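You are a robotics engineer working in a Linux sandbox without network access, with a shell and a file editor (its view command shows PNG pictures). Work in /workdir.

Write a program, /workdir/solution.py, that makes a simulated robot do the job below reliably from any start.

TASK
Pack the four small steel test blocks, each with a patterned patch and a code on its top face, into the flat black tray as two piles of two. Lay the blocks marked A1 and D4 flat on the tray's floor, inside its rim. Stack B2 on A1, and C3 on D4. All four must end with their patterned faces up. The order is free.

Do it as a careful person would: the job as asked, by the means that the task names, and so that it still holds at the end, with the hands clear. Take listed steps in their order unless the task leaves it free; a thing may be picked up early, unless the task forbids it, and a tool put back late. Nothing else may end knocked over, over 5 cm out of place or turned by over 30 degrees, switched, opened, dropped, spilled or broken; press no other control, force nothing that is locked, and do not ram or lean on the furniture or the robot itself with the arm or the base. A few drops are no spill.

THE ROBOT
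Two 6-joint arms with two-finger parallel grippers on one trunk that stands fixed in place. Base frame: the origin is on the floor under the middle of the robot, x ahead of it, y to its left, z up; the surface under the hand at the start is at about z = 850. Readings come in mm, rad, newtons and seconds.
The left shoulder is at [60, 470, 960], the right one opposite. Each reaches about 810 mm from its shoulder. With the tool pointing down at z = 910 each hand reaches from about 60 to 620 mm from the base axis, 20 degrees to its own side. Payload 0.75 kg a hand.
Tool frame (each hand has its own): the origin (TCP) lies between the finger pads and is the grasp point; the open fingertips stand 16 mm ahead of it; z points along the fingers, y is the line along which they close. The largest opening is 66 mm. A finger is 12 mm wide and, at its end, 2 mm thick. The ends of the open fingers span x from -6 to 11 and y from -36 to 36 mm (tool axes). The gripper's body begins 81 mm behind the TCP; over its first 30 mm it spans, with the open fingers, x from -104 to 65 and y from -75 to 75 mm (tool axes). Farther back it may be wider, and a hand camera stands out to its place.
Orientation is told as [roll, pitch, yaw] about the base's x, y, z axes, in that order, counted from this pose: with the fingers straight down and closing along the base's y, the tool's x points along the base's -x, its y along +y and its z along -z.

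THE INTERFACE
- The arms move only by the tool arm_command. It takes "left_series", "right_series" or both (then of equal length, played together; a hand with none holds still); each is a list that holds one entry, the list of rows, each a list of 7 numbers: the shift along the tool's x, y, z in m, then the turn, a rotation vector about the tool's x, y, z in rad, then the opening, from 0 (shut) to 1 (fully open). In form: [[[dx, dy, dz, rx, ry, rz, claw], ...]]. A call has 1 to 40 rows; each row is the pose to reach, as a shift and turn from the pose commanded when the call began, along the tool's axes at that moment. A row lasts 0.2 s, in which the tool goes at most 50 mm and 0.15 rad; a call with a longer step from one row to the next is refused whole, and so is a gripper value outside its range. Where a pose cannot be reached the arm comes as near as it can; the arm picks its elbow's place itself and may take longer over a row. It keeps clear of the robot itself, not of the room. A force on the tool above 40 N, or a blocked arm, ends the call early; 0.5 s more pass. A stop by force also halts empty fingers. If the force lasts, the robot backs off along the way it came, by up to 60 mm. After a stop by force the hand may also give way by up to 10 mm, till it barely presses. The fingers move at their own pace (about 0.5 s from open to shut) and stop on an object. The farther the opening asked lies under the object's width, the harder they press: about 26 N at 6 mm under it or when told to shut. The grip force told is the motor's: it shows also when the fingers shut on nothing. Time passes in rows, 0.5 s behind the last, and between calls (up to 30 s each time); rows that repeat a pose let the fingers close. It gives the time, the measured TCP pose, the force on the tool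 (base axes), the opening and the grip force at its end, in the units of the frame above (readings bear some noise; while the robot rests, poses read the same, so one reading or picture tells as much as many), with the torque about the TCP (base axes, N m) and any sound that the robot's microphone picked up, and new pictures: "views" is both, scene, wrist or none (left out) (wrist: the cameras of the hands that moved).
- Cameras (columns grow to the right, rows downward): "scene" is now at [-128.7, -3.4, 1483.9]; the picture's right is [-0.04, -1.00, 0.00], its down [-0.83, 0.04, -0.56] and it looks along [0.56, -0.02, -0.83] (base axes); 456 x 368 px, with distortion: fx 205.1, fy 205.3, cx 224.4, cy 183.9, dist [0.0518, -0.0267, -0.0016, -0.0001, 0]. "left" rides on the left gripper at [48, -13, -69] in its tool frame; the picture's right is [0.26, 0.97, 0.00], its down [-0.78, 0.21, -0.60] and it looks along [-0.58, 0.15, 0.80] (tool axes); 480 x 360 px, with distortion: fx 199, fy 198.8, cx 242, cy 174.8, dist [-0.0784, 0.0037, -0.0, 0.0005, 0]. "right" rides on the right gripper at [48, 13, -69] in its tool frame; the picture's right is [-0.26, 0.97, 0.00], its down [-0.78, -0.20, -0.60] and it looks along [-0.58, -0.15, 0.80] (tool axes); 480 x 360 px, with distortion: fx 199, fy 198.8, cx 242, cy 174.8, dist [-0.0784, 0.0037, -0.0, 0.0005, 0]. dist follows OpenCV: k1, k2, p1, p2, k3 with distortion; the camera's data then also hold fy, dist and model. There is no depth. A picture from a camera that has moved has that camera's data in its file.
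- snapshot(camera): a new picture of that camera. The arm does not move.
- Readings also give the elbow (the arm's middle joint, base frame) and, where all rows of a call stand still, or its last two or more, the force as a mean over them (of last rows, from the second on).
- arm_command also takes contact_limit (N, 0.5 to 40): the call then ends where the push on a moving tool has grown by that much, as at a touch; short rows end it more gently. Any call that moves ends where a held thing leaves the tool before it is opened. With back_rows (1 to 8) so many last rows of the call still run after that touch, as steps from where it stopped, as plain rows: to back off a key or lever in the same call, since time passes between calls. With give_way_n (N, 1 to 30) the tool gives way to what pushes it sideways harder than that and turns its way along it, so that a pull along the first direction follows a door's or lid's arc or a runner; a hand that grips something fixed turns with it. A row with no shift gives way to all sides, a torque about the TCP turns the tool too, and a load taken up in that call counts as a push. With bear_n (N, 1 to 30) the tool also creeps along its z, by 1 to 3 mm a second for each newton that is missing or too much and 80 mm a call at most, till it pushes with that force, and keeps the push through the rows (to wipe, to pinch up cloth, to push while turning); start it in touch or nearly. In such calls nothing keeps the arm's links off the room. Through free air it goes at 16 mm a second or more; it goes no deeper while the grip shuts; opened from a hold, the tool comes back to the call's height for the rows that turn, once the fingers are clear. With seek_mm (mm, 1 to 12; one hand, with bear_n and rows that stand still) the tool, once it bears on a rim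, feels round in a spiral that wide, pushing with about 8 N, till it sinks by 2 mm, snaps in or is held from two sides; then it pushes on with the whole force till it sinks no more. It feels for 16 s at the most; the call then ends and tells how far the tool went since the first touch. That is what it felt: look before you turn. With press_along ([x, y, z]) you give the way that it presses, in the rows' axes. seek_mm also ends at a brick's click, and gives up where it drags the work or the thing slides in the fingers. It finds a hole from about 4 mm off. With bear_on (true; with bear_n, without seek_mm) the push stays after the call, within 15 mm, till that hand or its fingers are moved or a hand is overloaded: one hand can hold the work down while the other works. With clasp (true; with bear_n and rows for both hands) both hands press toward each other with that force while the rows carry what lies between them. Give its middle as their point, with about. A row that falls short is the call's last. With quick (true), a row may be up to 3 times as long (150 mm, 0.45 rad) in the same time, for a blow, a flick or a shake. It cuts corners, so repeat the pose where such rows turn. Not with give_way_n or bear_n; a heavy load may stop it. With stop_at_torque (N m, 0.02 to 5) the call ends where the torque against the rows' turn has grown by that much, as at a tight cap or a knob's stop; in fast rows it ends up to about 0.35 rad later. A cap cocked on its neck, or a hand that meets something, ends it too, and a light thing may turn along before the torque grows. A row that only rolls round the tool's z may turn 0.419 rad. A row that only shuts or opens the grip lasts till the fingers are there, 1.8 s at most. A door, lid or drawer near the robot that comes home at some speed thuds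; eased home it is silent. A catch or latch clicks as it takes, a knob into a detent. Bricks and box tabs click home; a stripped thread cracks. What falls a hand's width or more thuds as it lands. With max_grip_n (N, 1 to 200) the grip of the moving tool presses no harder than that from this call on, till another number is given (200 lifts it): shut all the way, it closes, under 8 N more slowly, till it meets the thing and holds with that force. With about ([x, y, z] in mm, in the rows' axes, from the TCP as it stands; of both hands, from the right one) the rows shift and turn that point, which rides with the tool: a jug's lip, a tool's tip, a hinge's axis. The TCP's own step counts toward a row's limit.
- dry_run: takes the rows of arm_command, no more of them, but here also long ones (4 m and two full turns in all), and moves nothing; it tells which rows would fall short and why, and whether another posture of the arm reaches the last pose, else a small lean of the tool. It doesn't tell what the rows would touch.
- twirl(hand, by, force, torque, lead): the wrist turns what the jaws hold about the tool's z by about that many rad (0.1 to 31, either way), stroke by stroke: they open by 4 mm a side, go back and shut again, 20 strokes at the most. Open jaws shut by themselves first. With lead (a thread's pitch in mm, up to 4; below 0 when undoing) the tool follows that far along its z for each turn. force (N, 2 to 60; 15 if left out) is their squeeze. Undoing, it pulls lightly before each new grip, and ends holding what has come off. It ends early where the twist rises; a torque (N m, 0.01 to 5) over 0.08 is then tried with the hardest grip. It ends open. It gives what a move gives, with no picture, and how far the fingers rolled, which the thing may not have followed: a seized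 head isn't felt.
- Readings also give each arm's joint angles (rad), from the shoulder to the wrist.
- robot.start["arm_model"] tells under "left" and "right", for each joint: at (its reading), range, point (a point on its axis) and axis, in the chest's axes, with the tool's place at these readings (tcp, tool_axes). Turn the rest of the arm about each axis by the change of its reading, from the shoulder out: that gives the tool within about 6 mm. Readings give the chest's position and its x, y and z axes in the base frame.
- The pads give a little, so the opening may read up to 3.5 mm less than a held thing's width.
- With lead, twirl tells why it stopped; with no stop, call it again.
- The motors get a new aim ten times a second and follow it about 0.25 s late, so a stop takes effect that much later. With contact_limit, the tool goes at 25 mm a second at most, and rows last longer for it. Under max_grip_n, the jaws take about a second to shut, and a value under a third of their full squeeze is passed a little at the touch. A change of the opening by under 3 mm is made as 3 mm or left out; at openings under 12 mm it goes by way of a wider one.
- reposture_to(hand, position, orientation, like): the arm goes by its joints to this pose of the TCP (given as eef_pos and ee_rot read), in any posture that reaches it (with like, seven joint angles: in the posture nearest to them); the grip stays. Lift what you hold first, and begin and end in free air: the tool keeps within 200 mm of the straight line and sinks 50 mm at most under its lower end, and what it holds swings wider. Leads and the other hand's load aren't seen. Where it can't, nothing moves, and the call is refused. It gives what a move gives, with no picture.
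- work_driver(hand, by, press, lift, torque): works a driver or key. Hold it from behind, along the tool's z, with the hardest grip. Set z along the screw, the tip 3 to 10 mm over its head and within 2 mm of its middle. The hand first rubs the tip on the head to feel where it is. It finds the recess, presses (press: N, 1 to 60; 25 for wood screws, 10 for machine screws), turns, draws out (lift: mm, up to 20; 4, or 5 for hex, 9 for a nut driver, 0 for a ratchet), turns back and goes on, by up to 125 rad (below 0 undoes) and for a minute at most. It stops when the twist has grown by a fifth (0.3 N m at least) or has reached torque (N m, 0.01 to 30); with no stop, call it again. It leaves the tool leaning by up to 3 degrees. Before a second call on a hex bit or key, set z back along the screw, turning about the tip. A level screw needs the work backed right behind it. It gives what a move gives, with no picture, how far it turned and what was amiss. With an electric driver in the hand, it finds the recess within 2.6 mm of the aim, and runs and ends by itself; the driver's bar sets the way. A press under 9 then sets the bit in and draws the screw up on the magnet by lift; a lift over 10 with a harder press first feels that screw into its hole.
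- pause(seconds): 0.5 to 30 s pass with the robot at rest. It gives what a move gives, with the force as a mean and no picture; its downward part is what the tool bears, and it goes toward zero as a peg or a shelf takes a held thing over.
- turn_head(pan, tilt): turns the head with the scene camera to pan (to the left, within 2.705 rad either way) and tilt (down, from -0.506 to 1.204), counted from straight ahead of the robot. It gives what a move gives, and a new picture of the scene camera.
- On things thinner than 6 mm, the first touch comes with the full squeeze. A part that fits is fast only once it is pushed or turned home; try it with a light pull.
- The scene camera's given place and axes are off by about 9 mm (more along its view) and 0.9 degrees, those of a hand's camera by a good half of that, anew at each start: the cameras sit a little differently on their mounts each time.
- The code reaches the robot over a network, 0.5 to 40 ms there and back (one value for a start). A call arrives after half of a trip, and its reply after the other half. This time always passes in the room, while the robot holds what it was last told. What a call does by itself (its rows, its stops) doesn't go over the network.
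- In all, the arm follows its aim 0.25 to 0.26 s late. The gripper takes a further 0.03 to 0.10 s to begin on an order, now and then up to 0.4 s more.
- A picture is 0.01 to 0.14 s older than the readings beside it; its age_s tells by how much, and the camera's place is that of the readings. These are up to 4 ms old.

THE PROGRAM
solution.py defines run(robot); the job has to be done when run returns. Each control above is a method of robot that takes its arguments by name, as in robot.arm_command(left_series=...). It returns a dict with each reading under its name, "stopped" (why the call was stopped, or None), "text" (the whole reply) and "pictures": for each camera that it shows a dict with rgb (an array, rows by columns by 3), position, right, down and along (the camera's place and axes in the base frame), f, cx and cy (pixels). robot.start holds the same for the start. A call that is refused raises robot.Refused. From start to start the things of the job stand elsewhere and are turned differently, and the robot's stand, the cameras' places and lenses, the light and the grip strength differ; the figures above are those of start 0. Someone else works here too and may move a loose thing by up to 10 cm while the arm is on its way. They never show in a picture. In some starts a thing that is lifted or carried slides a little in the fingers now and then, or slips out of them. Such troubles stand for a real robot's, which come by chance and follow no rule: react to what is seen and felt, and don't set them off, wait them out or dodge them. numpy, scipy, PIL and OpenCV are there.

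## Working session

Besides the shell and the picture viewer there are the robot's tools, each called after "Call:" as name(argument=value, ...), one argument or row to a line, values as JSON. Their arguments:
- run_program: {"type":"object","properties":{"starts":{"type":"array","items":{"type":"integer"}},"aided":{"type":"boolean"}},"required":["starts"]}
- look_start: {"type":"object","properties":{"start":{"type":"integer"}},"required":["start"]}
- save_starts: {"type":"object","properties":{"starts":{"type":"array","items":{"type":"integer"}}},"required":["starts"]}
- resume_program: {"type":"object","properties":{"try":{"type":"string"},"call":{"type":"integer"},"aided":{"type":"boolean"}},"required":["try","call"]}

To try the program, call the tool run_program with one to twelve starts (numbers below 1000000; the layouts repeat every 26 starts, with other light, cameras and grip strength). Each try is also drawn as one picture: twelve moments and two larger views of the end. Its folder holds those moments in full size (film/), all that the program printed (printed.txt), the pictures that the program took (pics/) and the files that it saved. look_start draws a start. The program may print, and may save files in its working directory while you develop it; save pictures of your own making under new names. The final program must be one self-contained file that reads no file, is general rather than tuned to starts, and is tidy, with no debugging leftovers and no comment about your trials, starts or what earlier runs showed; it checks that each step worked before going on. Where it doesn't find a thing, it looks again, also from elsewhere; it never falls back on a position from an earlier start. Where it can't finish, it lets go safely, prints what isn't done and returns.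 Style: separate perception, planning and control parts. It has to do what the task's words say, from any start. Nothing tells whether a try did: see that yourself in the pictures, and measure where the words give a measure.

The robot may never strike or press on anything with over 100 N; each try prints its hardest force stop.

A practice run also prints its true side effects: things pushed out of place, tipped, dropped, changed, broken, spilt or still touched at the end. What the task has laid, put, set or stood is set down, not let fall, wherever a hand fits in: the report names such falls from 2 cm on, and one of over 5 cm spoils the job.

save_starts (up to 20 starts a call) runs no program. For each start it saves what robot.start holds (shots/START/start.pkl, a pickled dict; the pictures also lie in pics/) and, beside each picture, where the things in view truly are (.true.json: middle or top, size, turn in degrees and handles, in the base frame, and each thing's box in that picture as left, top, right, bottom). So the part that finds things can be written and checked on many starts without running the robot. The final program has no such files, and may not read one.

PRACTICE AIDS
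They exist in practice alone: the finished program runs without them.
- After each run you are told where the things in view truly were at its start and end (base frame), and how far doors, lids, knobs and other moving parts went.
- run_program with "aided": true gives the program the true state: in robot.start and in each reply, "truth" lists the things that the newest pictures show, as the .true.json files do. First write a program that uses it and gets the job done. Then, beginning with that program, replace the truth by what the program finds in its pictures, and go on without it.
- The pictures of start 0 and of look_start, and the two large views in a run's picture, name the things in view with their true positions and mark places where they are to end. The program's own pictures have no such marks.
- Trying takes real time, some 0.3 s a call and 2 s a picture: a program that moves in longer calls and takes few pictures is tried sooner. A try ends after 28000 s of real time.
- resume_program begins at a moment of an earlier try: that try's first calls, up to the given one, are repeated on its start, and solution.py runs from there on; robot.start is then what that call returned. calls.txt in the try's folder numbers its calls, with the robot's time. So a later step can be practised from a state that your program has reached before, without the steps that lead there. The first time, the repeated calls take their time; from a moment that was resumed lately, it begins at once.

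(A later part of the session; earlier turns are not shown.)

```bash
cd /workdir; cat src/20_planning.py
```

```text
# ---------------------------------------------------------------------------------- planning

SHOULDERS = {"left": np.array([60.0, 470.0, 960.0]), "right": np.array([60.0, -470.0, 960.0])}
UPPER_ARM, FOREARM, HAND_LENGTH = 305.8, 300.0, 200.0
TOOL_IN_WRIST = turn([0, np.pi / 2, 0])
# From shoulder to wrist. In a straighter arm the joints' friction reads as a force near the stop limit.
LONGEST_SPAN = 576.0
LONGEST_SLIDING_SPAN = 586.0
# How far out the weight of the arm and a block may act for the shoulder to raise them.
LONGEST_LEVER = 572.0

GRIP_LEANS = np.radians(np.arange(0, 46, 5))
DRAG_LEANS = np.radians(np.arange(20, 56, 5))
DRAG_SKEWS = np.radians([0, 10, -10, 20, -20])
DRAG_OFFSETS = (0.0, 12.0, 22.0)
PILE_TOP = TABLE_Z + 35.0
SAFE_HEIGHT = TABLE_Z + 85.0
TIP_CLEARANCE = 4.0
OPENINGS = (FULL_OPENING, 56.0, 50.0)
CARRY_CLEARANCE = 17.0
LOWEST_CARRY = 32.0
DETOUR_COST = 1.0
FAILURE_COST = 0.6
MOST_FAILURES = 4
HOOK_OPENING = 22.0
# Where a block can lie in the tray, with a cost: across it by choice, else along it.
SLOTS = [(Pose.flat(end * x, 0, TRAY_FLOOR, yaw + half), cost) for end, half in product((1, -1), (0, np.pi))
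         for x, yaw, cost in ((40.0, np.pi / 2, 0.0), (42.0, 0.0, 2.0))]
# The parts of the table that are searched, that a block may slide on, and that it may be carried over by choice.
WORK_AREA = np.array([[230.0, -570.0], [840.0, 350.0]])
SEARCH_SPOTS = [np.array([x, y, TABLE_Z]) for x, y in product((350, 480, 600, 700), (-360, -130, 100, 300))]
SLIDE_AREA = np.array([[300.0, -480.0], [760.0, 280.0]])
CARRY_AREA = np.array([[280.0, -500.0], [570.0, 280.0]])
NEAR_EDGE_X = 255.0
ROUND_THE_TRAY = np.array([(x, y, 0.0) for x, y in product((-140, -40, 40, 140), (-100, 100))])
REGRIP_SPOTS = list(product(range(315, 500, 35), range(-420, 260, 35)))


def tool_axes(yaw, lean=0.0):
    """Fingers down, then leaning away from the camera."""
    return turn(UP * yaw) @ turn([0, -lean, 0]) @ FINGERS_DOWN


def forearm_axes(azimuth, dip):
    return turn(UP * azimuth) @ turn([0, dip, 0])


class Arm:
    """An arm's kinematics. A `reading` is a pose as the motors tell it, a `tool` one as it truly is."""

    def __init__(self, side):
        self.side = side
        self.shoulder = SHOULDERS[side]
        self.tilt_error = np.eye(3)
        self.height_error = 0.0
        self.longest_lever = LONGEST_LEVER

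    def bearing(self, point):
        return heading(point - self.shoulder)

    def tilt_at(self, point):
        facing = turn(UP * self.bearing(point))
        return facing @ self.tilt_error @ facing.T

    def as_true(self, reading):
        return Pose(self.tilt_at(reading.p) @ reading.R, reading.p + UP * self.height_error)

    def as_read(self, tool):
        return Pose(self.tilt_at(tool.p).T @ tool.R, tool.p - UP * self.height_error)

    def wrist(self, reading):
        return reading.p - HAND_LENGTH * reading.R[:, 2] - self.shoulder

    def span(self, reading):
        return np.linalg.norm(self.wrist(reading))

    def lever(self, tool):
        return apart(tool.p - HAND_LENGTH * 2 / 3 * tool.R[:, 2], self.shoulder)

    def joints(self, reading):
        """Azimuth, dip of the upper arm, bend of the elbow and roll, pitch and spin of the wrist."""
        wrist = self.wrist(reading)
        span = np.clip(np.linalg.norm(wrist), 50.0, UPPER_ARM + FOREARM - 1)
        bend = np.arccos((span ** 2 - UPPER_ARM ** 2 - FOREARM ** 2) / (2 * UPPER_ARM * FOREARM))
        dip = (-np.arctan2(wrist[2], np.hypot(*wrist[:2]))
               - np.arctan2(FOREARM * np.sin(bend), UPPER_ARM + FOREARM * np.cos(bend)))
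        m = forearm_axes(heading(wrist), dip + bend).T @ reading.R @ TOOL_IN_WRIST.T
        return np.array([heading(wrist), dip, bend, np.arctan2(m[1, 0], -m[2, 0]),
                         np.arccos(np.clip(m[0, 0], -1, 1)), np.arctan2(m[0, 1], m[0, 2])])

    def reading_at(self, joints):
        azimuth, dip, bend, roll, pitch, spin = joints
        forearm = forearm_axes(azimuth, dip + bend)
        axes = forearm @ turn([roll, 0, 0]) @ turn([0, pitch, 0]) @ turn([spin, 0, 0]) @ TOOL_IN_WRIST
        wrist = self.shoulder + UPPER_ARM * forearm_axes(azimuth, dip)[:, 0] + FOREARM * forearm[:, 0]
        return Pose(axes, wrist + HAND_LENGTH * axes[:, 2])

    def effort(self, tool, slack=0.0, longest=LONGEST_SPAN):
        """Small for a pose that the arm takes with ease, infinite for one beyond its limits."""
        reading = self.as_read(tool)
        span = self.span(reading)
        if not 190 < span < longest + slack:
            return np.inf
        azimuth, _, _, roll, pitch, spin = self.joints(reading)
        loads = np.abs([max(0, span - 480) / 100, azimuth / 1.7, roll / 1.3, (pitch - 1.2) / 0.92, spin / 2.8])
        return 0.3 * (loads ** 2).sum() if loads[1:].max() < 1 + slack / 150 else np.inf

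    def backed(self, tool, distance):
        """The tool drawn back along its fingers and still pointing at the same place, leaning as the arm needs it."""
        axis = unit(np.cross(tool.p - self.shoulder, UP))
        for lean in sorted(np.arange(-0.6, 1.0, 0.01), key=abs):
            axes = turn(axis * lean) @ tool.R
            pose = Pose(axes, tool.p - distance * axes[:, 2])
            if self.span(self.as_read(pose)) < LONGEST_SPAN and self.joints(self.as_read(pose))[4] > 0.35:
                break
        return pose

    def hover(self, tool, distance):
        """Before a pose on the table; the more the tool leans, the higher, so that its camera looks down enough."""
        return self.backed(tool.shifted(UP * 80 * max(0.0, tool.tilt - 0.4)), distance)

    def vantage(self, spot, distance):
        """A pose from which the hand's camera shows a spot: from that distance, or as near as is safe."""
        for back in distance + np.arange(0, 200, 10):
            pose = self.backed(Pose(tool_axes(self.bearing(spot)), spot), back)
            if pose.p[2] > SAFE_HEIGHT - 5 and self.span(self.as_read(pose)) < LONGEST_SPAN:
                break
        return pose

    def parking(self):
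        return Pose(FINGERS_DOWN, self.shoulder + [240, 0, 100])

    def path(self, start, end, step=30.0, via=()):
        """Readings on a way of straight legs, bent in where it leaves the reach.

        The wrist turns the way that its joint allows, and is done with that at the last of the points `via`.
        """
        def split(reading):
            lean, joints = turn_between(-UP, reading.R[:, 2]), self.joints(reading)
            near = joints[0] - joints[5]
            yaw = near + wrap(heading(lean.T @ -reading.R[:, 0]) - near)
            return np.r_[reading.p, yaw, turn(-UP * yaw) @ turn_vector(lean)]

        def joined(parts):
            reading = Pose(turn(UP * parts[3]) @ turn(parts[4:]) @ FINGERS_DOWN, parts[:3])
            return reading.shifted(-max(0, self.span(reading) - longest) * unit(self.wrist(reading) * [1, 1, 0]))

        longest = max(LONGEST_SPAN, self.span(start), self.span(end))
        a, b = split(start), split(end)
        marks = np.cumsum([apart(*leg) + 1e-6 for leg in zip([a, *via], via)])
        stations = [a, *(np.r_[point[:2], (a + (b - a) * mark / marks[-1])[2:]] for point, mark in zip(via, marks)), b]
        readings = []
        for a, b in zip(stations, stations[1:]):
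            count = int(max(np.linalg.norm(b[:3] - a[:3]) / step, np.linalg.norm(b[3:] - a[3:]) / 0.11)) + 1
            readings += [joined(a + (b - a) * k / count) for k in range(1, count + 1)]
        return readings


@dataclass
class Box:
    """An upright box that stands in the way."""
    pose: Pose
    half: np.ndarray
    top: float

    @staticmethod
    def of_block(code, pose):
        return Box(pose.levelled(), BLOCK_HALF, pose(block_corners(code))[:, 2].max() + PATCH_RISE)

    @staticmethod
    def of_tray(pose):
        return Box(pose, TRAY_HALF, TABLE_Z + TRAY_HEIGHT)

    def gaps(self, points):
        """How far these points lie beside the box."""
        beyond = np.abs((np.atleast_2d(points) - self.pose.p) @ self.pose.R[:, :2]) - self.half
        return np.linalg.norm(np.maximum(beyond, 0), axis=1)


def tray_walls(pose):
    middle, half = (TRAY_HALF + TRAY_INSIDE) / 2, (TRAY_HALF - TRAY_INSIDE) / 2
    return [Box(pose @ Pose.flat(*(end * middle * across)), np.where(across, half, TRAY_HALF), TABLE_Z + TRAY_HEIGHT)
            for end, across in product((1, -1), np.eye(2))]


FOOTPRINT = np.array(list(product(np.linspace(-35, 35, 8), np.linspace(-20, 20, 5), [0.0])))


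def hand_points(opening):
    """Points on the fingers, on the body and on the camera, in the tool frame."""
    points = [(x, y, -81) for x in (-104, -50, 0, 65) for y in np.linspace(-75, 75, 7)]
    points += [(x, y, -62) for x in (40, 56) for y in (-22, 0, 22)]
    for back, side in product((0, 4, 8, 13, 20, 28, 38), (1, -1)):
        xs = np.linspace(TIP_X[0] - 0.35 * back, TIP_X[1] + 0.2 * back, 3)
        points += [(x, side * (opening / 2 + y), TIP_Z - back) for x in xs for y in (0, 2 + 0.43 * back)]
    return np.array(points, float)


HAND_POINTS = {opening: hand_points(opening) for opening in (*OPENINGS, HOOK_OPENING)}


def has_room(tool, opening, boxes, room):
    points = tool(HAND_POINTS[opening])
    return points[:, 2].min() > TABLE_Z - 1 and all(
        (box.gaps(points)[points[:, 2] < box.top + 1] > room).all() for box in boxes)


def widest_opening(tool, boxes):
    """How far the fingers can be open at this pose with room to spare; 0 if they do not fit in."""
    return next((opening for opening, room in zip(OPENINGS, (7.0, 4.0, 2.0)) if has_room(tool, opening, boxes, room)), 0.0)


def carry_heights(points, boxes):
    """The heights of a block's underside along a way: low, and rising in time over what lies near it."""
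    needs = [box.top + CARRY_CLEARANCE - 0.6 * np.maximum(box.gaps(points) - 55, 0) for box in boxes]
    return np.maximum(np.max(needs, axis=0), TABLE_Z + LOWEST_CARRY)


def hazard(poses, boxes):
    """How badly a block would land if it were lost at these poses: the higher the thing under it, the worse."""
    points = np.vstack([pose(FOOTPRINT) for pose in poses])
    near_edge = sum(pose.p[0] < NEAR_EDGE_X for pose in poses)
    return 10 * near_edge + sum(((box.top - TABLE_Z) / TRAY_HEIGHT) ** 3
                                * (box.gaps(points).reshape(len(poses), -1).min(1) < 8).sum() for box in boxes)


def within(area, point):
    return (area[0] < point[:2]).all() and (point[:2] < area[1]).all()


def on_table(code, x, y, yaw):
    return Pose.flat(x, y, TABLE_Z + face_height(code), yaw)


@dataclass
class Scene:
    """The arms, and what is known of the table. A lead is a spot worth a look, with the distance to look from."""
    arms: list
    tray: Pose = None
    tray_found: bool = False
    blocks: dict = field(default_factory=dict)
    packed: set = field(default_factory=set)
    leads: list = field(default_factory=list)
    last_seen: dict = field(default_factory=dict)
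    failures: list = field(default_factory=list)

    def missing(self):
        return [code for code in CODES if code not in self.blocks] + ["the tray"] * (not self.tray_found)

    def undone(self):
        return [code for code in CODES if code not in self.packed]

    def covered(self):
        return {base for code, base in STACKED_ON.items() if code in self.packed}

    def in_tray(self, pose, margin=0.0):
        return self.tray is not None and Box.of_tray(self.tray).gaps(pose(FOOTPRINT)).min() <= margin

    def move_tray(self, pose):
        """What is packed goes with the tray."""
        if self.tray is not None:
            pose = facing_like(self.tray, pose)
            for code in self.packed:
                self.blocks[code] = pose @ self.tray.inv() @ self.blocks[code]
        self.tray, self.tray_found = pose, True

    def lose_tray(self):
        self.tray_found = False
        self.last_seen["the tray"] = self.tray.p

    def forget(self, code):
        self.packed.discard(code)
        if code in self.blocks:
            self.last_seen[code] = self.blocks.pop(code).p

    def drop_leads(self, spot):
        self.leads = [lead for lead in self.leads if apart(lead[0], spot) > 28]

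    def note(self, code, pose, exact):
        """Enters a block; only an exact sighting, one from near and with the tray, tells whether it is packed."""
        self.drop_leads(pose.p)
        if code is None:
            self.leads.append((pose.p, 90.0))
        elif code not in self.packed or np.linalg.norm(self.blocks[code].p - pose.p) > (9 if exact else 35):
            for other in [other for other, known in self.blocks.items() if other not in self.packed
                          and apart(known.p, pose.p) < 28 and abs(known.p[2] - pose.p[2]) < 7]:
                self.forget(other)
            self.blocks[code] = pose
            self.packed.discard(code)
            if exact and self.lies_packed(code, pose):
                self.packed.add(code)

    def failure_cost(self, arm, tool):
        """Grows with each time that this arm has failed at about this pose."""
        steps = [tool.step_to(pose) for other, pose in self.failures if other is arm]
        count = sum(np.linalg.norm(step[:3]) < 25 and np.linalg.norm(step[3:]) < 0.13 for step in steps)
        return FAILURE_COST * count if count < MOST_FAILURES else np.inf

    def lies_on_table(self, code, pose):
        """False for a block that leans, or that the tray or another block may bear."""
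        boxes = [box for box in self.block_boxes([code]) if apart(box.pose.p, pose.p) > 28 or pose.p[2] > box.top + 8]
        return pose.tilt < 0.13 and not self.in_tray(pose) and all(box.gaps(pose(FOOTPRINT)).min() > 0 for box in boxes)

    def block_boxes(self, but=()):
        return [Box.of_block(code, pose) for code, pose in self.blocks.items() if code not in but]

    def boxes(self, but=(), piled=False):
        """What stands in the way: now or, if `piled`, once the tray is full."""
        return self.block_boxes(but) + ([Box(self.tray, TRAY_HALF, PILE_TOP)] if piled else tray_walls(self.tray))

    def is_free(self, code, place, margin):
        """Whether a block can stand at this place on the table, that far from anything else."""
        boxes = self.block_boxes([code]) + [Box.of_tray(self.tray)]
        return all(box.gaps(place(FOOTPRINT)).min() > margin for box in boxes)

    def goals(self, code):
        """The poses in which a block counts as packed, each with a cost."""
        rise = Pose.flat(z=face_height(code))
        if code in BASES:
            return [(self.tray @ slot @ rise, cost) for slot, cost in SLOTS]
        if STACKED_ON[code] not in self.packed:
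            return []
        base = self.blocks[STACKED_ON[code]].levelled()
        return [(base @ Pose.flat(z=PATCH_RISE, yaw=yaw) @ rise, 0.0) for yaw in (0, np.pi)]

    def free_goals(self, code):
        boxes = self.block_boxes([code, STACKED_ON.get(code)])
        return [(goal, cost) for goal, cost in self.goals(code)
                if all(box.gaps(goal(FOOTPRINT)).min() > 4 for box in boxes)]

    def lies_packed(self, code, pose):
        """Whether a block at this pose lies flat at one of its goals, within the rim."""
        most_shift, most_turn = (13.0, 0.3) if code in BASES else (8.0, 0.15)
        inside = (np.abs((self.tray.inv() @ pose)(FOOTPRINT)[:, :2]) < TRAY_INSIDE + (1 if code in BASES else 9)).all()
        return inside and pose.tilt < 0.09 and any(
            apart(goal.p, pose.p) < most_shift and abs(wrap(goal.yaw - pose.yaw)) < most_turn
            and abs(goal.p[2] - pose.p[2]) < 5.5 for goal, _ in self.goals(code))


@dataclass
class Grip:
    """An arm and the pose of a block in its tool frame. A grip that does not lift drags the block over the table."""
    arm: Arm
    held: Pose
    cost: float
    lifts: bool = True

    def tool(self, block):
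        return block @ self.held.inv()

    def effort(self, block, slack=0.0):
        """For the block at this pose and, if it is to be lifted, at the height at which it is carried."""
        if not self.lifts:
            return self.arm.effort(self.tool(block), slack, LONGEST_SLIDING_SPAN)
        tool = self.tool(block.shifted(UP * max(20.0, TABLE_Z + LOWEST_CARRY + 22 - block.p[2])))
        return self.arm.effort(tool, slack) if self.arm.lever(tool) < self.arm.longest_lever + slack else np.inf


def grips(scene, code, lifts=True):
    """All grips across a block's width, with the tips just above its underside; one that lifts takes its middle."""
    ways = product(GRIP_LEANS, [0.0], [0.0]) if lifts else product(DRAG_LEANS, DRAG_SKEWS, DRAG_OFFSETS)
    for arm, yaw, (lean, skew, offset) in product(scene.arms, (0, np.pi), ways):
        axes = tool_axes(yaw, lean)
        pad, tip = axes @ [np.mean(TIP_X), 0, TIP_Z - 5], axes @ [TIP_X[1], 0, TIP_Z]
        centred = Pose(axes, np.array([-pad[0], 0, TIP_CLEARANCE - face_height(code) - tip[2]]))
        tool = Pose.flat(x=-offset * np.cos(yaw), yaw=skew) @ centred
        yield Grip(arm, tool.inv(), 1.5 * lean ** 2 + 0.3 * lean + 1.5 * abs(skew) + offset / 30, lifts)


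def grips_at(scene, code, pose, choices, piled=False, slack=0.0):
    """Those of these grips that can take a block at this pose, with their whole cost."""
    boxes = scene.boxes([code], piled)
    costs = ((grip, grip.cost + grip.effort(pose, slack)) for grip in choices)
    costs = ((grip, cost + scene.failure_cost(grip.arm, grip.tool(pose))) for grip, cost in costs if cost < np.inf)
    return [replace(grip, cost=cost) for grip, cost in costs
            if cost < np.inf and widest_opening(grip.tool(pose), boxes) >= (OPENINGS[-1] if grip.lifts else FULL_OPENING)]


def cost_after_slide(scene, code, pose, choices, partial):
    """That of the easiest grip that surely lifts a block here, even beside a full tray; or of a further slide."""
    further = [min(apart(pose.p, arm.shoulder) for arm in scene.arms) / 100 - 3.0] if partial else []
    return min([grip.cost for grip in grips_at(scene, code, pose, choices, True, -12.0)] + further, default=np.inf)


@dataclass
class Move:
    """One grip on a block and one place: its goal or, if not final, a spot for a new grip."""
    code: str
    grip: Grip
    place: Pose
    final: bool
    cost: float


def cheapest(plans):
    return min((plan for plan in plans if plan and plan.cost < np.inf), key=lambda plan: plan.cost, default=None)


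def final_move(scene, code, grip):
    boxes = scene.boxes([code, STACKED_ON.get(code)])
    moves = (Move(code, grip, goal, True, grip.cost + cost + grip.effort(goal) + scene.failure_cost(grip.arm, grip.tool(goal)))
             for goal, cost in scene.free_goals(code))
    return cheapest(move for move in moves if move.cost < np.inf and widest_opening(grip.tool(move.place), boxes))


def plan_move(scene, code, origin, choices, aside=False):
    """The best move of a block with one of these grips: to its goal, or to where another grip gets it there.

    A block that is only to be put aside goes to a free spot, whether or not its goal can be reached from there.
    """
    best = cheapest(final_move(scene, code, grip) for grip in choices if not aside)
    least = min((grip.cost for grip in choices), default=np.inf)
    if not choices or (best and best.cost < least + DETOUR_COST):
        return best
    onward = [move for move in (final_move(scene, code, grip) for grip in grips(scene, code)) if move]
    for (x, y), yaw in product(REGRIP_SPOTS, np.radians(range(0, 360, 30))):
        place = on_table(code, x, y, yaw)
        cost = DETOUR_COST + (apart(origin.p, place.p) + apart(place.p, scene.tray.p)) / 1500
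        if (best and least + cost > best.cost) or not scene.is_free(code, place, 32):
            continue
        cost += min([move.cost + move.grip.effort(place, -12) for move in onward] + [5.0 if aside else np.inf])
        if least + cost < (best.cost if best else np.inf):
            first = cheapest(grips_at(scene, code, place, choices, True, -12.0))
            best = cheapest([best, first and Move(code, first, place, False, first.cost + cost)])
    return best


def viewing_shifts(scene, code, grip, place):
    """Where to hold a block, from its goal, so that it hides neither the tray's wall nor what it is to lie on."""
    tool = grip.tool(place)
    camera_side = tool.R[:, 1] * (1 if grip.arm.side == "right" else -1)
    if code in BASES:
        ahead = unit(tool.R[:, 0] * [1, 1, 0]) * (10 + 20 * tool.tilt)
        shifts = [ahead + 8 * camera_side, ahead - 30 * camera_side, ahead + 35 * camera_side]
    else:
        shifts = [camera_side * -45, camera_side * 56]
    boxes = scene.boxes([STACKED_ON.get(code)])
    costs = [grip.effort(place.shifted(shift), 6) + np.linalg.norm(shift) / 40 + hazard([place.shifted(shift)], boxes)
             for shift in shifts]
    return [shifts[k] for k in np.argsort(costs) if costs[k] < np.inf]


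def plan_route(scene, code, grip, start, place):
    """Tool poses from above the reading `start` to above a place: low, and rather round things than over them."""
    def way(via):
        readings = [start] + arm.path(start, arm.as_read(grip.tool(place)), 26.0, via)
        blocks = [arm.as_true(reading) @ grip.held for reading in readings]
        heights = carry_heights(np.array([block.p for block in blocks]), boxes) + face_height(code)
        return [Pose.flat(*block.p[:2], height, block.yaw) for block, height in zip(blocks, heights)]

    def cost(blocks):
        return sum(apart(a.p, b.p) for a, b in zip(blocks, blocks[1:])) / 25 + hazard(blocks, boxes)

    def strain(blocks):
        return max(max(arm.span(arm.as_read(tool)) - LONGEST_SPAN, arm.lever(tool) - arm.longest_lever, 0)
                   + 100 * (arm.effort(tool, 20) == np.inf) for tool in map(grip.tool, blocks))

    arm, boxes = grip.arm, scene.boxes()
    corners = [corner for corner in scene.tray(ROUND_THE_TRAY) if within(CARRY_AREA, corner)]
    straight, *others = [way(via) for count in range(3) for via in permutations(corners, count)]
    allowed = strain(straight) + 6
    best = next(blocks for blocks in sorted([straight] + others, key=cost) if strain(blocks) < allowed)
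    return [grip.tool(block) for block in best]


def search_order(near):
    """The spots of the search, those of one hand after those of the other, beginning near the given ones."""
    start = near[0] if near else np.array([480.0, -130.0, TABLE_Z])
    return sorted(SEARCH_SPOTS, key=lambda spot: (spot[1] * start[1] < 0, apart(spot, start)))


def drag_way(start, end):
    """The poses of a block that slides straight from one pose to another, turning evenly."""
    step = start.step_to(end)
    count = int(max(np.linalg.norm(step[:3]) / 15, abs(step[5]) / 0.2)) + 1
    return [start.nudged(step * k / count) for k in range(1, count + 1)]


def slides_freely(scene, code, origin, poses):
    """Whether a block passes these poses without coming close to anything, or closer than it is."""
    boxes = [box for box in scene.boxes([code]) if box.top > origin.p[2] - face_height(code) + 3]
    area = np.minimum(SLIDE_AREA[0], origin.p[:2] - 1), np.maximum(SLIDE_AREA[1], origin.p[:2] + 1)
    return all(within(area, pose.p) for pose in poses) and all(
        min(box.gaps(pose(FOOTPRINT)).min() for pose in poses) > min(14.0, box.gaps(origin(FOOTPRINT)).min()) - 0.5
        for box in boxes)


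def plan_drag(scene, code, partial):
    """The easiest drag of a block. It goes no farther out, as other things stand there."""
    origin, lifting = scene.blocks[code], list(grips(scene, code))
    choices = sorted(grips_at(scene, code, origin, grips(scene, code, False)), key=lambda grip: grip.cost)
    if not choices or not scene.lies_on_table(code, origin):
        return None
    ends = []
    for way, length, twist in product(np.radians(range(90, 271, 15)), range(30, 181, 30), np.radians(range(-45, 46, 15))):
        place = Pose.flat(*(origin.p + length * turn(UP * way)[:, 0]), origin.yaw + twist)
        if scene.is_free(code, place, 16) and slides_freely(scene, code, origin, drag_way(origin, place)):
            ends.append((cost_after_slide(scene, code, place, lifting, partial) + length / 400 + abs(twist) / 5, place))
    boxes, best = scene.boxes([code]), None
    for (cost, place), grip in product(sorted(ends, key=lambda end: end[0]), choices):
        if cost + grip.cost < (best.cost if best else np.inf) and all(
                grip.effort(pose) < np.inf and has_room(grip.tool(pose), FULL_OPENING, boxes, 6.0)
                for pose in reversed(drag_way(origin, place))):
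            best = Move(code, grip, place, False, cost + grip.cost)
    return best


@dataclass
class Hook:
    """Fingertips draw a block over the table, against the heading `way`.

    They reach down behind it or, if it lies too far for that, press `on_top` of it behind the edge of its patch.
    """
    code: str
    arm: Arm
    way: float
    on_top: bool
    length: float = 0.0
    cost: float = 0.0

    @property
    def ahead(self):
        return turn(UP * self.way)[:, 0]

    def outset(self, block):
        """Where the tips come down."""
        ahead, across = (vector @ block.R[:, :2] for vector in (self.ahead, np.cross(UP, self.ahead)))
        if self.on_top:
            return block([PATCH_MIDDLE - 11 * np.sign(ahead[0]), 17 * np.sign(ahead[1]), 0])
        starts = np.outer((1, -1), across) * (HOOK_OPENING / 2 + 2)
        beyond = ((BLOCK_HALF - np.sign(ahead) * starts) / (np.abs(ahead) + 1e-6)).min(1).max() + 9.0
        return block.p + self.ahead * beyond + UP * (TIP_CLEARANCE - face_height(self.code))

    def tool(self, block, drawn=40.0):
        """The tips that far along their way; the hand is as upright as an easy reach allows."""
        tip = self.outset(block) - drawn * self.ahead
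        for lean in np.radians(np.arange(10, 61.5 if self.on_top else 56, 1.5)):
            axes = tool_axes(self.way, lean)
            tool = Pose(axes, tip - axes @ [TIP_X[1], 0, TIP_Z])
            reading = self.arm.as_read(tool)
            if self.arm.span(reading) < (LONGEST_SPAN - 14 if self.arm.joints(reading)[4] > 0.38 else LONGEST_SLIDING_SPAN):
                break
        return tool

    def effort(self, block, slack=0.0, drawn=0.0):
        if self.on_top and abs(np.sin(self.way - block.yaw)) < 0.6:
            return np.inf
        return self.arm.effort(self.tool(block, drawn), slack, LONGEST_SLIDING_SPAN)

    def outcomes(self, block, length):
        """The block may keep its heading, or turn the side that the tips meet square to their way."""
        off = wrap(self.way - block.yaw, np.pi)
        twist = off if abs(off) < np.arctan2(*BLOCK_HALF[::-1]) else off - np.sign(off) * np.pi / 2
        return [Pose.flat(*(block.p - length * self.ahead), block.yaw + share * np.clip(twist, -length / 120, length / 120))
                for share in (0, 1)]


def plan_hook(scene, code, partial):
    pose, lifting, hooks = scene.blocks[code], list(grips(scene, code)), []
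    boxes = scene.boxes([code])
    for arm, swerve, on_top in product(scene.arms, np.radians(range(-180, 180, 15)), {False, partial}):
        hook = Hook(code, arm, arm.bearing(pose.p) + swerve, on_top)
        cost = (0.5 + 2 * on_top + hook.effort(pose) + hook.tool(pose).tilt + abs(swerve) / 4
                + scene.failure_cost(arm, hook.tool(pose)))
        for length in range(0, 46 if on_top else 181, 15):
            tool, ends = hook.tool(pose, length), hook.outcomes(pose, length)
            if (cost + hook.effort(pose, drawn=length) == np.inf or not has_room(tool, HOOK_OPENING, boxes, 4.0)
                    or not slides_freely(scene, code, pose, ends)):
                break
            if length > 0:
                after = np.mean([cost_after_slide(scene, code, end, lifting, partial) for end in ends])
                hooks.append(replace(hook, length=length, cost=cost + length / 400 + after))
    return cheapest(hooks)


def plan_slide(scene, code, partial=False):
    """The easiest slide after which a block can be lifted; if `partial`, one that brings it nearer will do."""
    return cheapest([plan_drag(scene, code, partial), plan_hook(scene, code, partial)])


def urgency(scene, move):
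    """High for a move that is best made while the other pile is still low."""
    shifts = viewing_shifts(scene, move.code, move.grip, move.place)
    return not move.final, not shifts or apart(move.place.p + shifts[0], scene.tray.p) < apart(move.place.p, scene.tray.p), -move.cost


def plan_step(scene):
    """Blocks that a full tray would put out of reach come first, then the lower blocks, then the upper ones."""
    def move(code, aside):
        pose = scene.blocks[code]
        return plan_move(scene, code, pose, grips_at(scene, code, pose, grips(scene, code)), aside)

    def fetch(code):
        far = all(grip.effort(scene.blocks[code]) == np.inf for grip in grips(scene, code))
        return move(code, code not in due) or plan_slide(scene, code) or far and plan_slide(scene, code, partial=True)

    def best_move():
        moves = [found for code in due if (found := move(code, False))]
        return cheapest(moves) if due[0] in BASES else max(moves, key=lambda found: urgency(scene, found), default=None)

    undone = scene.undone()
    due = [code for code in undone if code in BASES] or undone
    stray = [code for code in undone if scene.in_tray(scene.blocks[code])]
    hard = [code for code in undone if code not in stray
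            and not grips_at(scene, code, scene.blocks[code], grips(scene, code), piled=True)]
    return (cheapest(map(fetch, hard)) or best_move() or cheapest(move(code, True) for code in stray)
            or cheapest(plan_slide(scene, code, partial=True) for code in due if code in hard))
```

```bash
cd /workdir; cat src/30_control.py
```

```text
# ----------------------------------------------------------------------------------- control

HELD_WIDTH = (35.0, 44.0)
SKEWED_WIDTH = 60.0
# The soft arm presses with a few newtons when it is sent this far into a block's top.
PRESS_DEPTH = 38.0
AT_SPOT = 55.0
MOST_STEPS = 30
MOST_DOUBTS = 2


class Trouble(Exception):
    """A step did not work; the job goes on after a new look."""


class Unfinished(Exception):
    """The job cannot be finished."""


class Hand(Arm):
    """Moves one arm against the friction of its joints, and looks through its camera.

    `goal` is the reading that the last move was to end at, `aim` the pose that the motors were given for it.
    """

    def __init__(self, robot, side):
        super().__init__(side)
        self.robot = robot
        self.opening = FULL_OPENING
        self.loaded = False
        self.parked = False
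        self.trim = np.zeros((2, 6))
        self.read(robot.start)
        self.aim, self.goal = self.resting_aim(0.6), self.reading
        self.nominal_mount = self.reading.inv() @ camera_pose(robot.start["pictures"][side])
        self.seen_mounts = []

    def read(self, reply):
        axes = Rotation.from_euler("xyz", reply[f"{self.side}_ee_rot"]).as_matrix() @ FINGERS_DOWN
        self.reading = Pose(axes, np.array(reply[f"{self.side}_eef_pos"], float))
        self.width = reply[f"{self.side}_width"]
        self.upward_force = reply[f"{self.side}_force"][2]

    @property
    def pose(self):
        return self.as_true(self.reading)

    @property
    def mount(self):
        """The camera's pose in the tool frame: that of its sightings which agrees best with the others."""
        return min(self.seen_mounts, key=lambda mount: sum(np.linalg.norm(mount.p - other.p) for other in self.seen_mounts),
                   default=self.nominal_mount)

    def view(self, picture):
        if len(self.seen_mounts) < 5 and self.width > FULL_OPENING - 2:
            self.seen_mounts += filter(None, [calibrate_mount(picture, self.nominal_mount, self.width)])
        view = View(picture, self.pose @ self.mount)
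        view.cover_fingers(self.pose, self.width)
        return view

    def look(self):
        return self.view(self.send([self.aim], views="wrist")["pictures"][self.side])

    def level_on(self, seen, height):
        """Corrects the hand's pose by a thing that truly lies level at this height; gives that correction."""
        tilt, before = turn_between(seen.R[:, 2], UP), self.pose
        facing = turn(UP * self.bearing(before.p))
        self.tilt_error = facing.T @ tilt @ facing @ self.tilt_error
        self.height_error += height - (before.p + tilt @ (seen.p - before.p))[2]
        return self.pose @ before.inv()

    def friction(self, reading):
        """How far each joint's aim must lead its angle to turn it backward (first row) and forward."""
        reach, lever = apart(self.wrist(reading), (0, 0)), apart(reading.p, self.shoulder)
        band = np.array([[-3, -4 - 0.062 * reach, -14, -4, -7, -6], [3, 12 - 0.012 * reach, 7, 4, 5, 6]])
        sag = self.loaded * np.array([[0, 0.024, 0.012, 0, 0, 0], [0, 0.018, 0.008, 0, 0, 0]]) * lever
        return (band - sag) / 1000 + self.trim

    def resting_aim(self, share=1.0):
        return self.reading_at(self.joints(self.reading) + share * self.friction(self.reading).mean(0))

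    def send(self, aims, **options):
        steps = []
        for start, end in zip([self.aim] + aims, aims):
            step = start.step_to(end)
            count = int(max(np.linalg.norm(step[:3]) / 45, np.linalg.norm(step[3:]) / 0.12)) + 1
            steps += [start.nudged(step * k / count) for k in range(1, count + 1)]
        self.parked = False
        for first in range(0, len(steps), 18):
            part = steps[first:first + 18]
            rows = [np.r_[local.p / 1000, turn_vector(local.R), self.opening / FULL_OPENING].tolist()
                    for local in (self.aim.inv() @ aim for aim in part)]
            reply = self.robot.arm_command(**{f"{self.side}_series": [rows]}, **options)
            self.read(reply)
            self.aim, self.goal = (self.reading, self.reading) if reply["stopped"] else (part[-1], self.goal)
            if self.loaded and self.width < HELD_WIDTH[0]:
                self.loaded = False
                raise Trouble(f"a block slipped from the {self.side} hand")
            if reply["stopped"]:
                raise Trouble(reply["stopped"])
        return reply

    def move(self, *tools, step=30.0, onward=False):
        """Goes straight through poses, with aims that lead the joints by their friction, and learns that friction.

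        A move `onward` starts from the last goal and corrects nothing, so that it is smooth and keeps a push up.
        """
        ends = [self.goal if onward else self.reading] + [self.as_read(tool) for tool in tools]
        joints = self.joints(ends[0])
        lead, band = self.joints(self.aim) - joints, self.friction(ends[0])
        beyond = np.array([np.minimum(lead - band[0], 0), np.maximum(lead - band[1], 0)])
        aims, run = [], np.zeros(6)
        for reading in (reading for start, end in zip(ends, ends[1:]) for reading in self.path(start, end, step)):
            change = self.joints(reading) - joints
            run = change + run * (run * change > 0)
            lead = np.clip(lead + 12 * change, *(self.friction(reading) + beyond))
            parts = 1 + int(abs(change[2]) / 0.09) * (self.span(reading) > LONGEST_SPAN - 45)
            aims += [self.reading_at(joints + change * k / parts + lead) for k in range(1, parts + 1)]
            joints = joints + change
        self.goal = ends[-1]
        self.send(aims)
        if not onward:
            error = self.joints(self.aim) - self.joints(self.reading) - self.friction(self.reading)
            self.trim += 0.4 * np.clip(error, -0.015, 0.015) * np.array([run < -0.02, run > 0.02])

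    def reach(self, tool, tolerance):
        """Moves till the readings tell that the tool is there; where something holds it up, it eases off."""
        for _ in range(3):
            self.move(tool, step=20.0)
            error = self.pose.step_to(tool)
            if error[2] < -2.5 and self.upward_force > 18:
                return self.move(self.pose.shifted(2 * UP))
            if np.linalg.norm(error[:3]) < tolerance and np.linalg.norm(error[3:]) < 0.03:
                break

    def touch_down(self, deepest):
        """Sinks in small steps till the tool follows no more; False if it gets that deep freely."""
        heights = [self.pose.p[2]]
        while heights[-1] > deepest:
            self.move(self.as_true(self.goal).shifted(-2.5 * UP), onward=True)
            heights.append(self.pose.p[2])
            if len(heights) > 2 and heights[-3] - heights[-1] < 1.8 and self.reading.p[2] > self.goal.p[2] + 3:
                return True
        return False

    def set_opening(self, opening):
        self.opening = opening
        self.send([self.aim])

    def let_go(self, opening):
        """Stops pressing, then opens."""
        self.goal = self.reading
        self.send([self.resting_aim()])
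        self.loaded = False
        self.set_opening(opening)

    def withdraw(self):
        """Takes the empty hand up to where it can travel."""
        if self.pose.p[2] < SAFE_HEIGHT - 10:
            if self.opening == 0 and self.width > HELD_WIDTH[0]:
                self.let_go(min(FULL_OPENING, self.width + 10))
            self.move(self.backed(self.pose, 35.0), step=15.0)
            self.opening = FULL_OPENING
            self.move(self.backed(self.pose, max(0.0, SAFE_HEIGHT - self.pose.p[2]) / -self.pose.R[2, 2]))
        self.opening = FULL_OPENING

    def park(self):
        if not self.parked:
            self.withdraw()
            self.move(self.parking(), step=40.0)
            self.parked = True


class Job:
    """Finds the things, takes the blocks to their goals one by one and checks each step by sight."""

    def __init__(self, robot):
        self.robot = robot
        self.hands = [Hand(robot, side) for side in SHOULDERS]
        self.scene = Scene(self.hands)
        self.doubts = 0

    def make_way(self, hand):
        for other in self.hands:
            if other is not hand:
                other.park()
        hand.withdraw()

    def nearer_hand(self, spot):
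        return min(self.hands, key=lambda hand: apart(hand.shoulder, spot))

    def sight_tray(self, view, spot):
        """The tray in a view of this spot, or None. At a new place it must show whole, else it is a mere lead."""
        scene = self.scene
        distance = apart(scene.tray.p, spot) if scene.tray_found else 0.0
        if distance > 170:
            return None
        for code in scene.packed:
            view.cover_block(code, scene.blocks[code])
        fit = (scene.tray and refit_tray(view, scene.tray)) or (distance < 110 and find_tray(view, spot, 300))
        if not fit or not within(WORK_AREA, fit.pose.p):
            return None
        if scene.tray and apart(scene.tray.p, fit.pose.p) < 120 or not scene.tray_found and shows_whole_tray(view, fit):
            return fit
        scene.leads.append((laid_flat(fit.pose).p - [30, 0, 0], 200.0))
        return None

    def sight_blocks(self, view, spot, tilted):
        """The blocks round a spot. A doubtful code counts only from near: if it is a missing one, or lies just so."""
        scene = self.scene
        fits = [fit for fit in find_blocks(view, spot, tilted) if fit and within(WORK_AREA, fit.pose.p)
                and (fit.code or all(apart(fit.pose.p, pose.p) > 36 for pose in scene.blocks.values()))]
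        for fit in fits:
            if fit.likely_code and fit.likely_code not in scene.blocks:
                fit.code = fit.likely_code
        for code, pose in scene.blocks.items():
            fit = code not in scene.covered() and apart(pose.p, spot) < AT_SPOT and refit_block(view, code, pose)
            if fit and (fit.code or fit.distance < NEAR):
                fits.append(replace(fit, code=code))
        fits = distinct(fits)
        for fit in fits:
            view.cover_block(fit.code, fit.pose)
        return fits

    def observe(self, hand, spot, view=None, tilted=False):
        """Enters what a hand's camera shows round a spot; gives the codes of the blocks that it shows."""
        scene, view = self.scene, view or hand.look()
        fits, tray = self.sight_blocks(view, spot, tilted), self.sight_tray(view, spot)
        if tray:
            scene.move_tray(laid_flat(tray.pose))
        resting = [scene.lies_on_table(fit.code, fit.pose) for fit in fits]
        level = [(fit.pose, TABLE_Z + face_height(fit.code)) for fit, rests in zip(fits, resting)
                 if rests and fit.code and fit.distance < NEAR]
        level += [(tray.pose, TABLE_Z)] if tray else []
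        fix = hand.level_on(*min(level, key=lambda thing: apart(thing[0].p, spot))) if level else Pose.flat()
        eye = fix(view.pose.p)
        if tray:
            scene.move_tray(brought_to(TABLE_Z, fix @ tray.pose, eye))
        for fit, rests in zip(fits, resting):
            pose = fix @ fit.pose
            if rests:
                pose = brought_to(TABLE_Z + face_height(fit.code), pose, eye)
            elif tray:
                pose = scene.tray @ facing_like(scene.tray, tray.pose).inv() @ fit.pose
            scene.note(fit.code, pose, bool(tray) and fit.distance < NEAR and apart(pose.p, spot) < AT_SPOT)
        if scene.tray_found and not tray and apart(scene.tray.p, spot) < 60:
            scene.lose_tray()
        return {fit.code for fit in fits}

    def look_at(self, spot, distance, tilted=False):
        hand = self.nearer_hand(spot)
        self.make_way(hand)
        hand.move(hand.vantage(spot, distance), step=40.0)
        return self.observe(hand, spot, tilted=tilted)

    def search(self):
        """Looks where missing things were last seen, then all over the table, till all are found."""
        scene = self.scene
        spots = [scene.last_seen[name] + shift for name in scene.missing() if name in scene.last_seen
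                 for shift in ([0, 0, 0], [-70, 0, 0], [70, 0, 0])]
        spots = [(spot, 150.0) for spot in spots] + [(spot, 190.0) for spot in search_order(spots)]
        spots += [(spot + [-55, -100, 0], 140.0) for spot in search_order([])]
        for spot, distance in spots:
            tilted = any(code in scene.last_seen for code in scene.missing())
            for lead in list(scene.leads):
                if scene.missing() and any(lead is other for other in scene.leads):
                    self.look_at(*lead, tilted)
                    scene.drop_leads(lead[0])
            if scene.missing():
                self.look_at(spot, distance, tilted)
        scene.leads = []
        if scene.missing():
            raise Unfinished("not found: " + ", ".join(scene.missing()))

    def close_in(self, code, plan):
        """Brings the open hand to just above its pose on a block, correcting by sight; gives the block's pose."""
        scene, hand, planned = self.scene, plan.arm, self.scene.blocks[code]
        self.make_way(hand)
        for distance in (90.0, 30.0, 30.0, 30.0):
            block = scene.blocks[code]
            hand.move(hand.hover(plan.tool(block), distance), step=40.0 if distance > 30 else 20.0)
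            if code not in self.observe(hand, block.p, tilted=block.tilt > 0.06):
                scene.forget(code)
                raise Trouble(f"{code} is not where it was seen")
            block = scene.blocks[code]
            change = planned.step_to(block)
            if (code in scene.packed or np.linalg.norm(change[:3]) > 28 or np.linalg.norm(change[3:]) > 0.3
                    or plan.effort(block, 6) == np.inf):
                raise Trouble(f"{code} lies otherwise than planned for")
            error = hand.pose.step_to(hand.hover(plan.tool(block), 30.0))
            if np.linalg.norm(error[:3]) < 9 and np.linalg.norm(error[3:]) < 0.1:
                return block
        raise Trouble(f"the hand does not come to rest over {code}")

    def take(self, code, grip):
        """Grips a block; gives the pose at which it lies."""
        scene, hand, block = self.scene, grip.arm, self.close_in(code, grip)
        tool = grip.tool(block)
        opening = widest_opening(tool, scene.boxes([code]))
        if not opening:
            raise Trouble(f"the fingers have no room beside {code}")
        if opening < FULL_OPENING:
            hand.set_opening(opening)
        hand.reach(tool.shifted(UP * 10), 3.0)
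        hand.reach(tool, 2.0)
        scene.forget(code)
        hand.set_opening(0.0)
        if not HELD_WIDTH[0] < hand.width < (HELD_WIDTH[1] if grip.lifts else SKEWED_WIDTH):
            raise Trouble(f"the grip on {code} failed")
        hand.loaded = grip.lifts
        return block

    def lift(self, code, hand, tool):
        """Raises the held block; if the arm is too weak for that out here, it is left lying."""
        start = hand.pose
        for _ in range(2):
            hand.move(tool, step=15.0)
            if hand.pose.p[2] > tool.p[2] - 9:
                return
        hand.longest_lever = min(hand.longest_lever, hand.lever(tool)) - 15
        hand.move(start, step=10.0)
        hand.touch_down(TABLE_Z)
        hand.let_go(OPENINGS[1])
        raise Trouble(f"the {hand.side} arm cannot lift {code} here")

    def carry(self, code, grip, place):
        hand = grip.arm
        lifted, *way = plan_route(self.scene, code, grip, hand.reading, place)
        if hand.pose.p[2] < lifted.p[2] - 8:
            self.lift(code, hand, lifted)
        hand.move(*way)

    def look_past_load(self, code, grip):
        """A view with the held block masked; the grip is corrected by where that block is seen."""
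        hand = grip.arm
        view = hand.look()
        grip.held = fit_held_block(view, code, hand.pose, grip.held) or grip.held
        view.cover_block(code, hand.pose @ grip.held)
        return view

    def sight_goal(self, code, grip, view):
        """Places the tray and its contents anew, by a packed block if one shows; False if the goal does not show."""
        scene, hand = self.scene, grip.arm
        mark = STACKED_ON.get(code) or min(scene.packed - scene.covered(), default=None)
        block = mark and refit_block(view, mark, scene.blocks[mark])
        tray = self.sight_tray(view, hand.pose.p)
        if block:
            known = scene.blocks[mark].levelled()
            fix = hand.level_on(block.pose, known.p[2])
            seen = (fix @ block.pose).levelled()
            scene.move_tray(seen @ known.inv() @ scene.tray)
            if tray and apart(scene.tray.p, fix(tray.pose.p)) > 12:
                scene.move_tray(laid_flat(fix @ tray.pose))
                scene.note(mark, seen, True)
        elif tray:
            scene.move_tray(laid_flat(hand.level_on(tray.pose, TABLE_Z) @ tray.pose))
        return bool(block or (tray and code in BASES))

    def line_up(self, code, grip, place):
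        """Carries a block to beside its goal, from where the camera sees that; gives the goal as it is seen."""
        scene, hand, misses = self.scene, grip.arm, 0
        for _ in range(5):
            shifts = viewing_shifts(scene, code, grip, place)
            shift = shifts[misses % len(shifts)] if shifts else 0.0
            self.carry(code, grip, place.shifted(shift))
            sighted = self.sight_goal(code, grip, self.look_past_load(code, grip))
            goals = [goal for goal, _ in scene.free_goals(code)]
            place = min(goals, key=lambda goal: np.linalg.norm(goal.step_to(place) * [1, 1, 1, 200, 200, 200]), default=None)
            if place is None or grip.effort(place, 6) == np.inf:
                raise Trouble(f"the goal of {code} is not free or beyond reach")
            if sighted and apart((hand.pose @ grip.held).p, place.p + shift) < 14:
                return place
            misses += not sighted
        scene.lose_tray()
        scene.forget(STACKED_ON.get(code))
        raise Trouble(f"the goal of {code} does not show")

    def set_down(self, code, grip, place, doubt):
        """Lowers the held block till it is borne and lets go; `doubt` is how far the height may be off."""
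        hand, tool = grip.arm, grip.tool(place)
        hand.reach(tool.shifted(UP * (doubt + 15)), 3.0)
        hand.move(tool.shifted(UP * doubt), step=10.0)
        if not hand.touch_down(tool.p[2] - doubt - 3) or hand.pose.p[2] > tool.p[2] + doubt:
            raise Trouble(f"{code} was not borne at the expected height")
        self.scene.blocks[code] = place
        hand.let_go(min(60.0, widest_opening(tool, self.scene.boxes([code, STACKED_ON.get(code)])) or OPENINGS[-1]))

    def deliver(self, move):
        """Puts the held block at its place or, where that fails again and again, aside."""
        scene, code, grip, hand = self.scene, move.code, replace(move.grip), move.grip.arm
        for attempt in range(6):
            try:
                if move.final:
                    return self.set_down(code, grip, self.line_up(code, grip, move.place), 8.0 if code in BASES else 5.0)
                self.carry(code, grip, move.place)
                self.look_past_load(code, grip)
                return self.set_down(code, grip, move.place, 12.0)
            except Trouble as trouble:
                scene.last_seen[code] = laid_flat(hand.pose).p
                if not hand.loaded:
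                    raise
                print(trouble)
            scene.failures.append((hand, grip.tool(move.place)))
            move = plan_move(scene, code, hand.pose, [grip], aside=attempt > 1 or not scene.tray_found) or plan_move(
                scene, code, hand.pose, [grip], aside=True) or move
        raise Unfinished(f"no place found for {code}")

    def check_place(self, hand, code):
        """Draws the hand back and looks how the block has come to lie."""
        spot, tool = self.scene.blocks[code].p, hand.pose
        hand.move(hand.backed(tool, 35.0), step=15.0)
        hand.opening = FULL_OPENING
        hand.move(hand.backed(tool, 110.0))
        if code not in self.observe(hand, spot):
            self.scene.forget(code)

    def drag(self, move, origin):
        hand = move.grip.arm
        self.scene.last_seen[move.code] = move.place.p
        hand.move(*(move.grip.tool(pose) for pose in drag_way(origin, move.place)), step=15.0)
        hand.let_go(FULL_OPENING)

    def hook(self, hook):
        scene, code, hand = self.scene, hook.code, hook.arm
        block = self.close_in(code, hook)
        tools = [hook.tool(block, drawn) for drawn in np.arange(0, hook.length + 1, 7.5)]
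        hand.set_opening(0.0 if hook.on_top else HOOK_OPENING)
        hand.reach(tools[0].shifted(UP * (12 if hook.on_top else THICKNESS[code] + 8)), 3.0)
        scene.forget(code)
        scene.last_seen[code] = block.p - hook.ahead * hook.length
        hand.move(tools[0].shifted(UP * (0 if hook.on_top else 10)), step=10.0)
        hand.move(*(tool.shifted(-UP * PRESS_DEPTH * hook.on_top) for tool in tools), step=12.0, onward=True)
        hand.move(tools[-1].shifted(UP * 27 + hook.ahead * 6), step=10.0, onward=True)

    def doubt_all(self):
        """With no way left, all is looked for anew, a few times at most."""
        self.doubts += 1
        if self.doubts > MOST_DOUBTS:
            raise Unfinished("no way found to take the next block")
        self.scene.lose_tray()
        for code in self.scene.undone():
            self.scene.forget(code)

    def advance(self):
        """Makes one step. A try at a block counts as failed unless it lifts it: so one that moves nothing is avoided."""
        scene, plan = self.scene, plan_step(self.scene)
        if plan is None:
            return self.doubt_all()
        means = plan if isinstance(plan, Hook) else plan.grip
        scene.failures.append((means.arm, means.tool(scene.blocks[plan.code])))
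        if means is plan:
            return self.hook(plan)
        origin = self.take(plan.code, means)
        if not means.lifts:
            return self.drag(plan, origin)
        scene.failures.pop()
        self.deliver(plan)
        return self.check_place(means.arm, plan.code)

    def confirm(self):
        """A last look at both piles."""
        scene = self.scene
        seen = self.look_at(scene.tray.p + UP * 30, 110.0)
        for code in STACKED_ON:
            if code not in seen and code not in self.look_at(scene.blocks[code].p, 90.0):
                scene.forget(code)
        return not scene.undone() and scene.tray_found

    def pack(self):
        for hand in self.hands:
            self.observe(hand, hand.pose.p + [100, 0, 0], hand.view(self.robot.start["pictures"][hand.side]))
        for _ in range(MOST_STEPS):
            try:
                self.search()
                if self.scene.undone():
                    self.advance()
                elif self.confirm():
                    return
            except Trouble as trouble:
                print(trouble)
        raise Unfinished("too many steps failed")

    def clear_hands(self):
        """Sets down what is still held, and parks the hands."""
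        for hand, _ in product(self.hands, range(3)):
            try:
                if hand.loaded:
                    hand.touch_down(TABLE_Z)
                    hand.let_go(OPENINGS[1])
                hand.park()
            except Trouble as trouble:
                print(trouble)


def run(robot):
    job = Job(robot)
    try:
        job.pack()
        print("Done: B2 lies on A1 and C3 on D4, in the tray.")
    except (Unfinished, robot.Refused) as reason:
        print(f"Not done: {', '.join(job.scene.undone())} not seen packed ({reason}).")
    finally:
        job.clear_hands()
```

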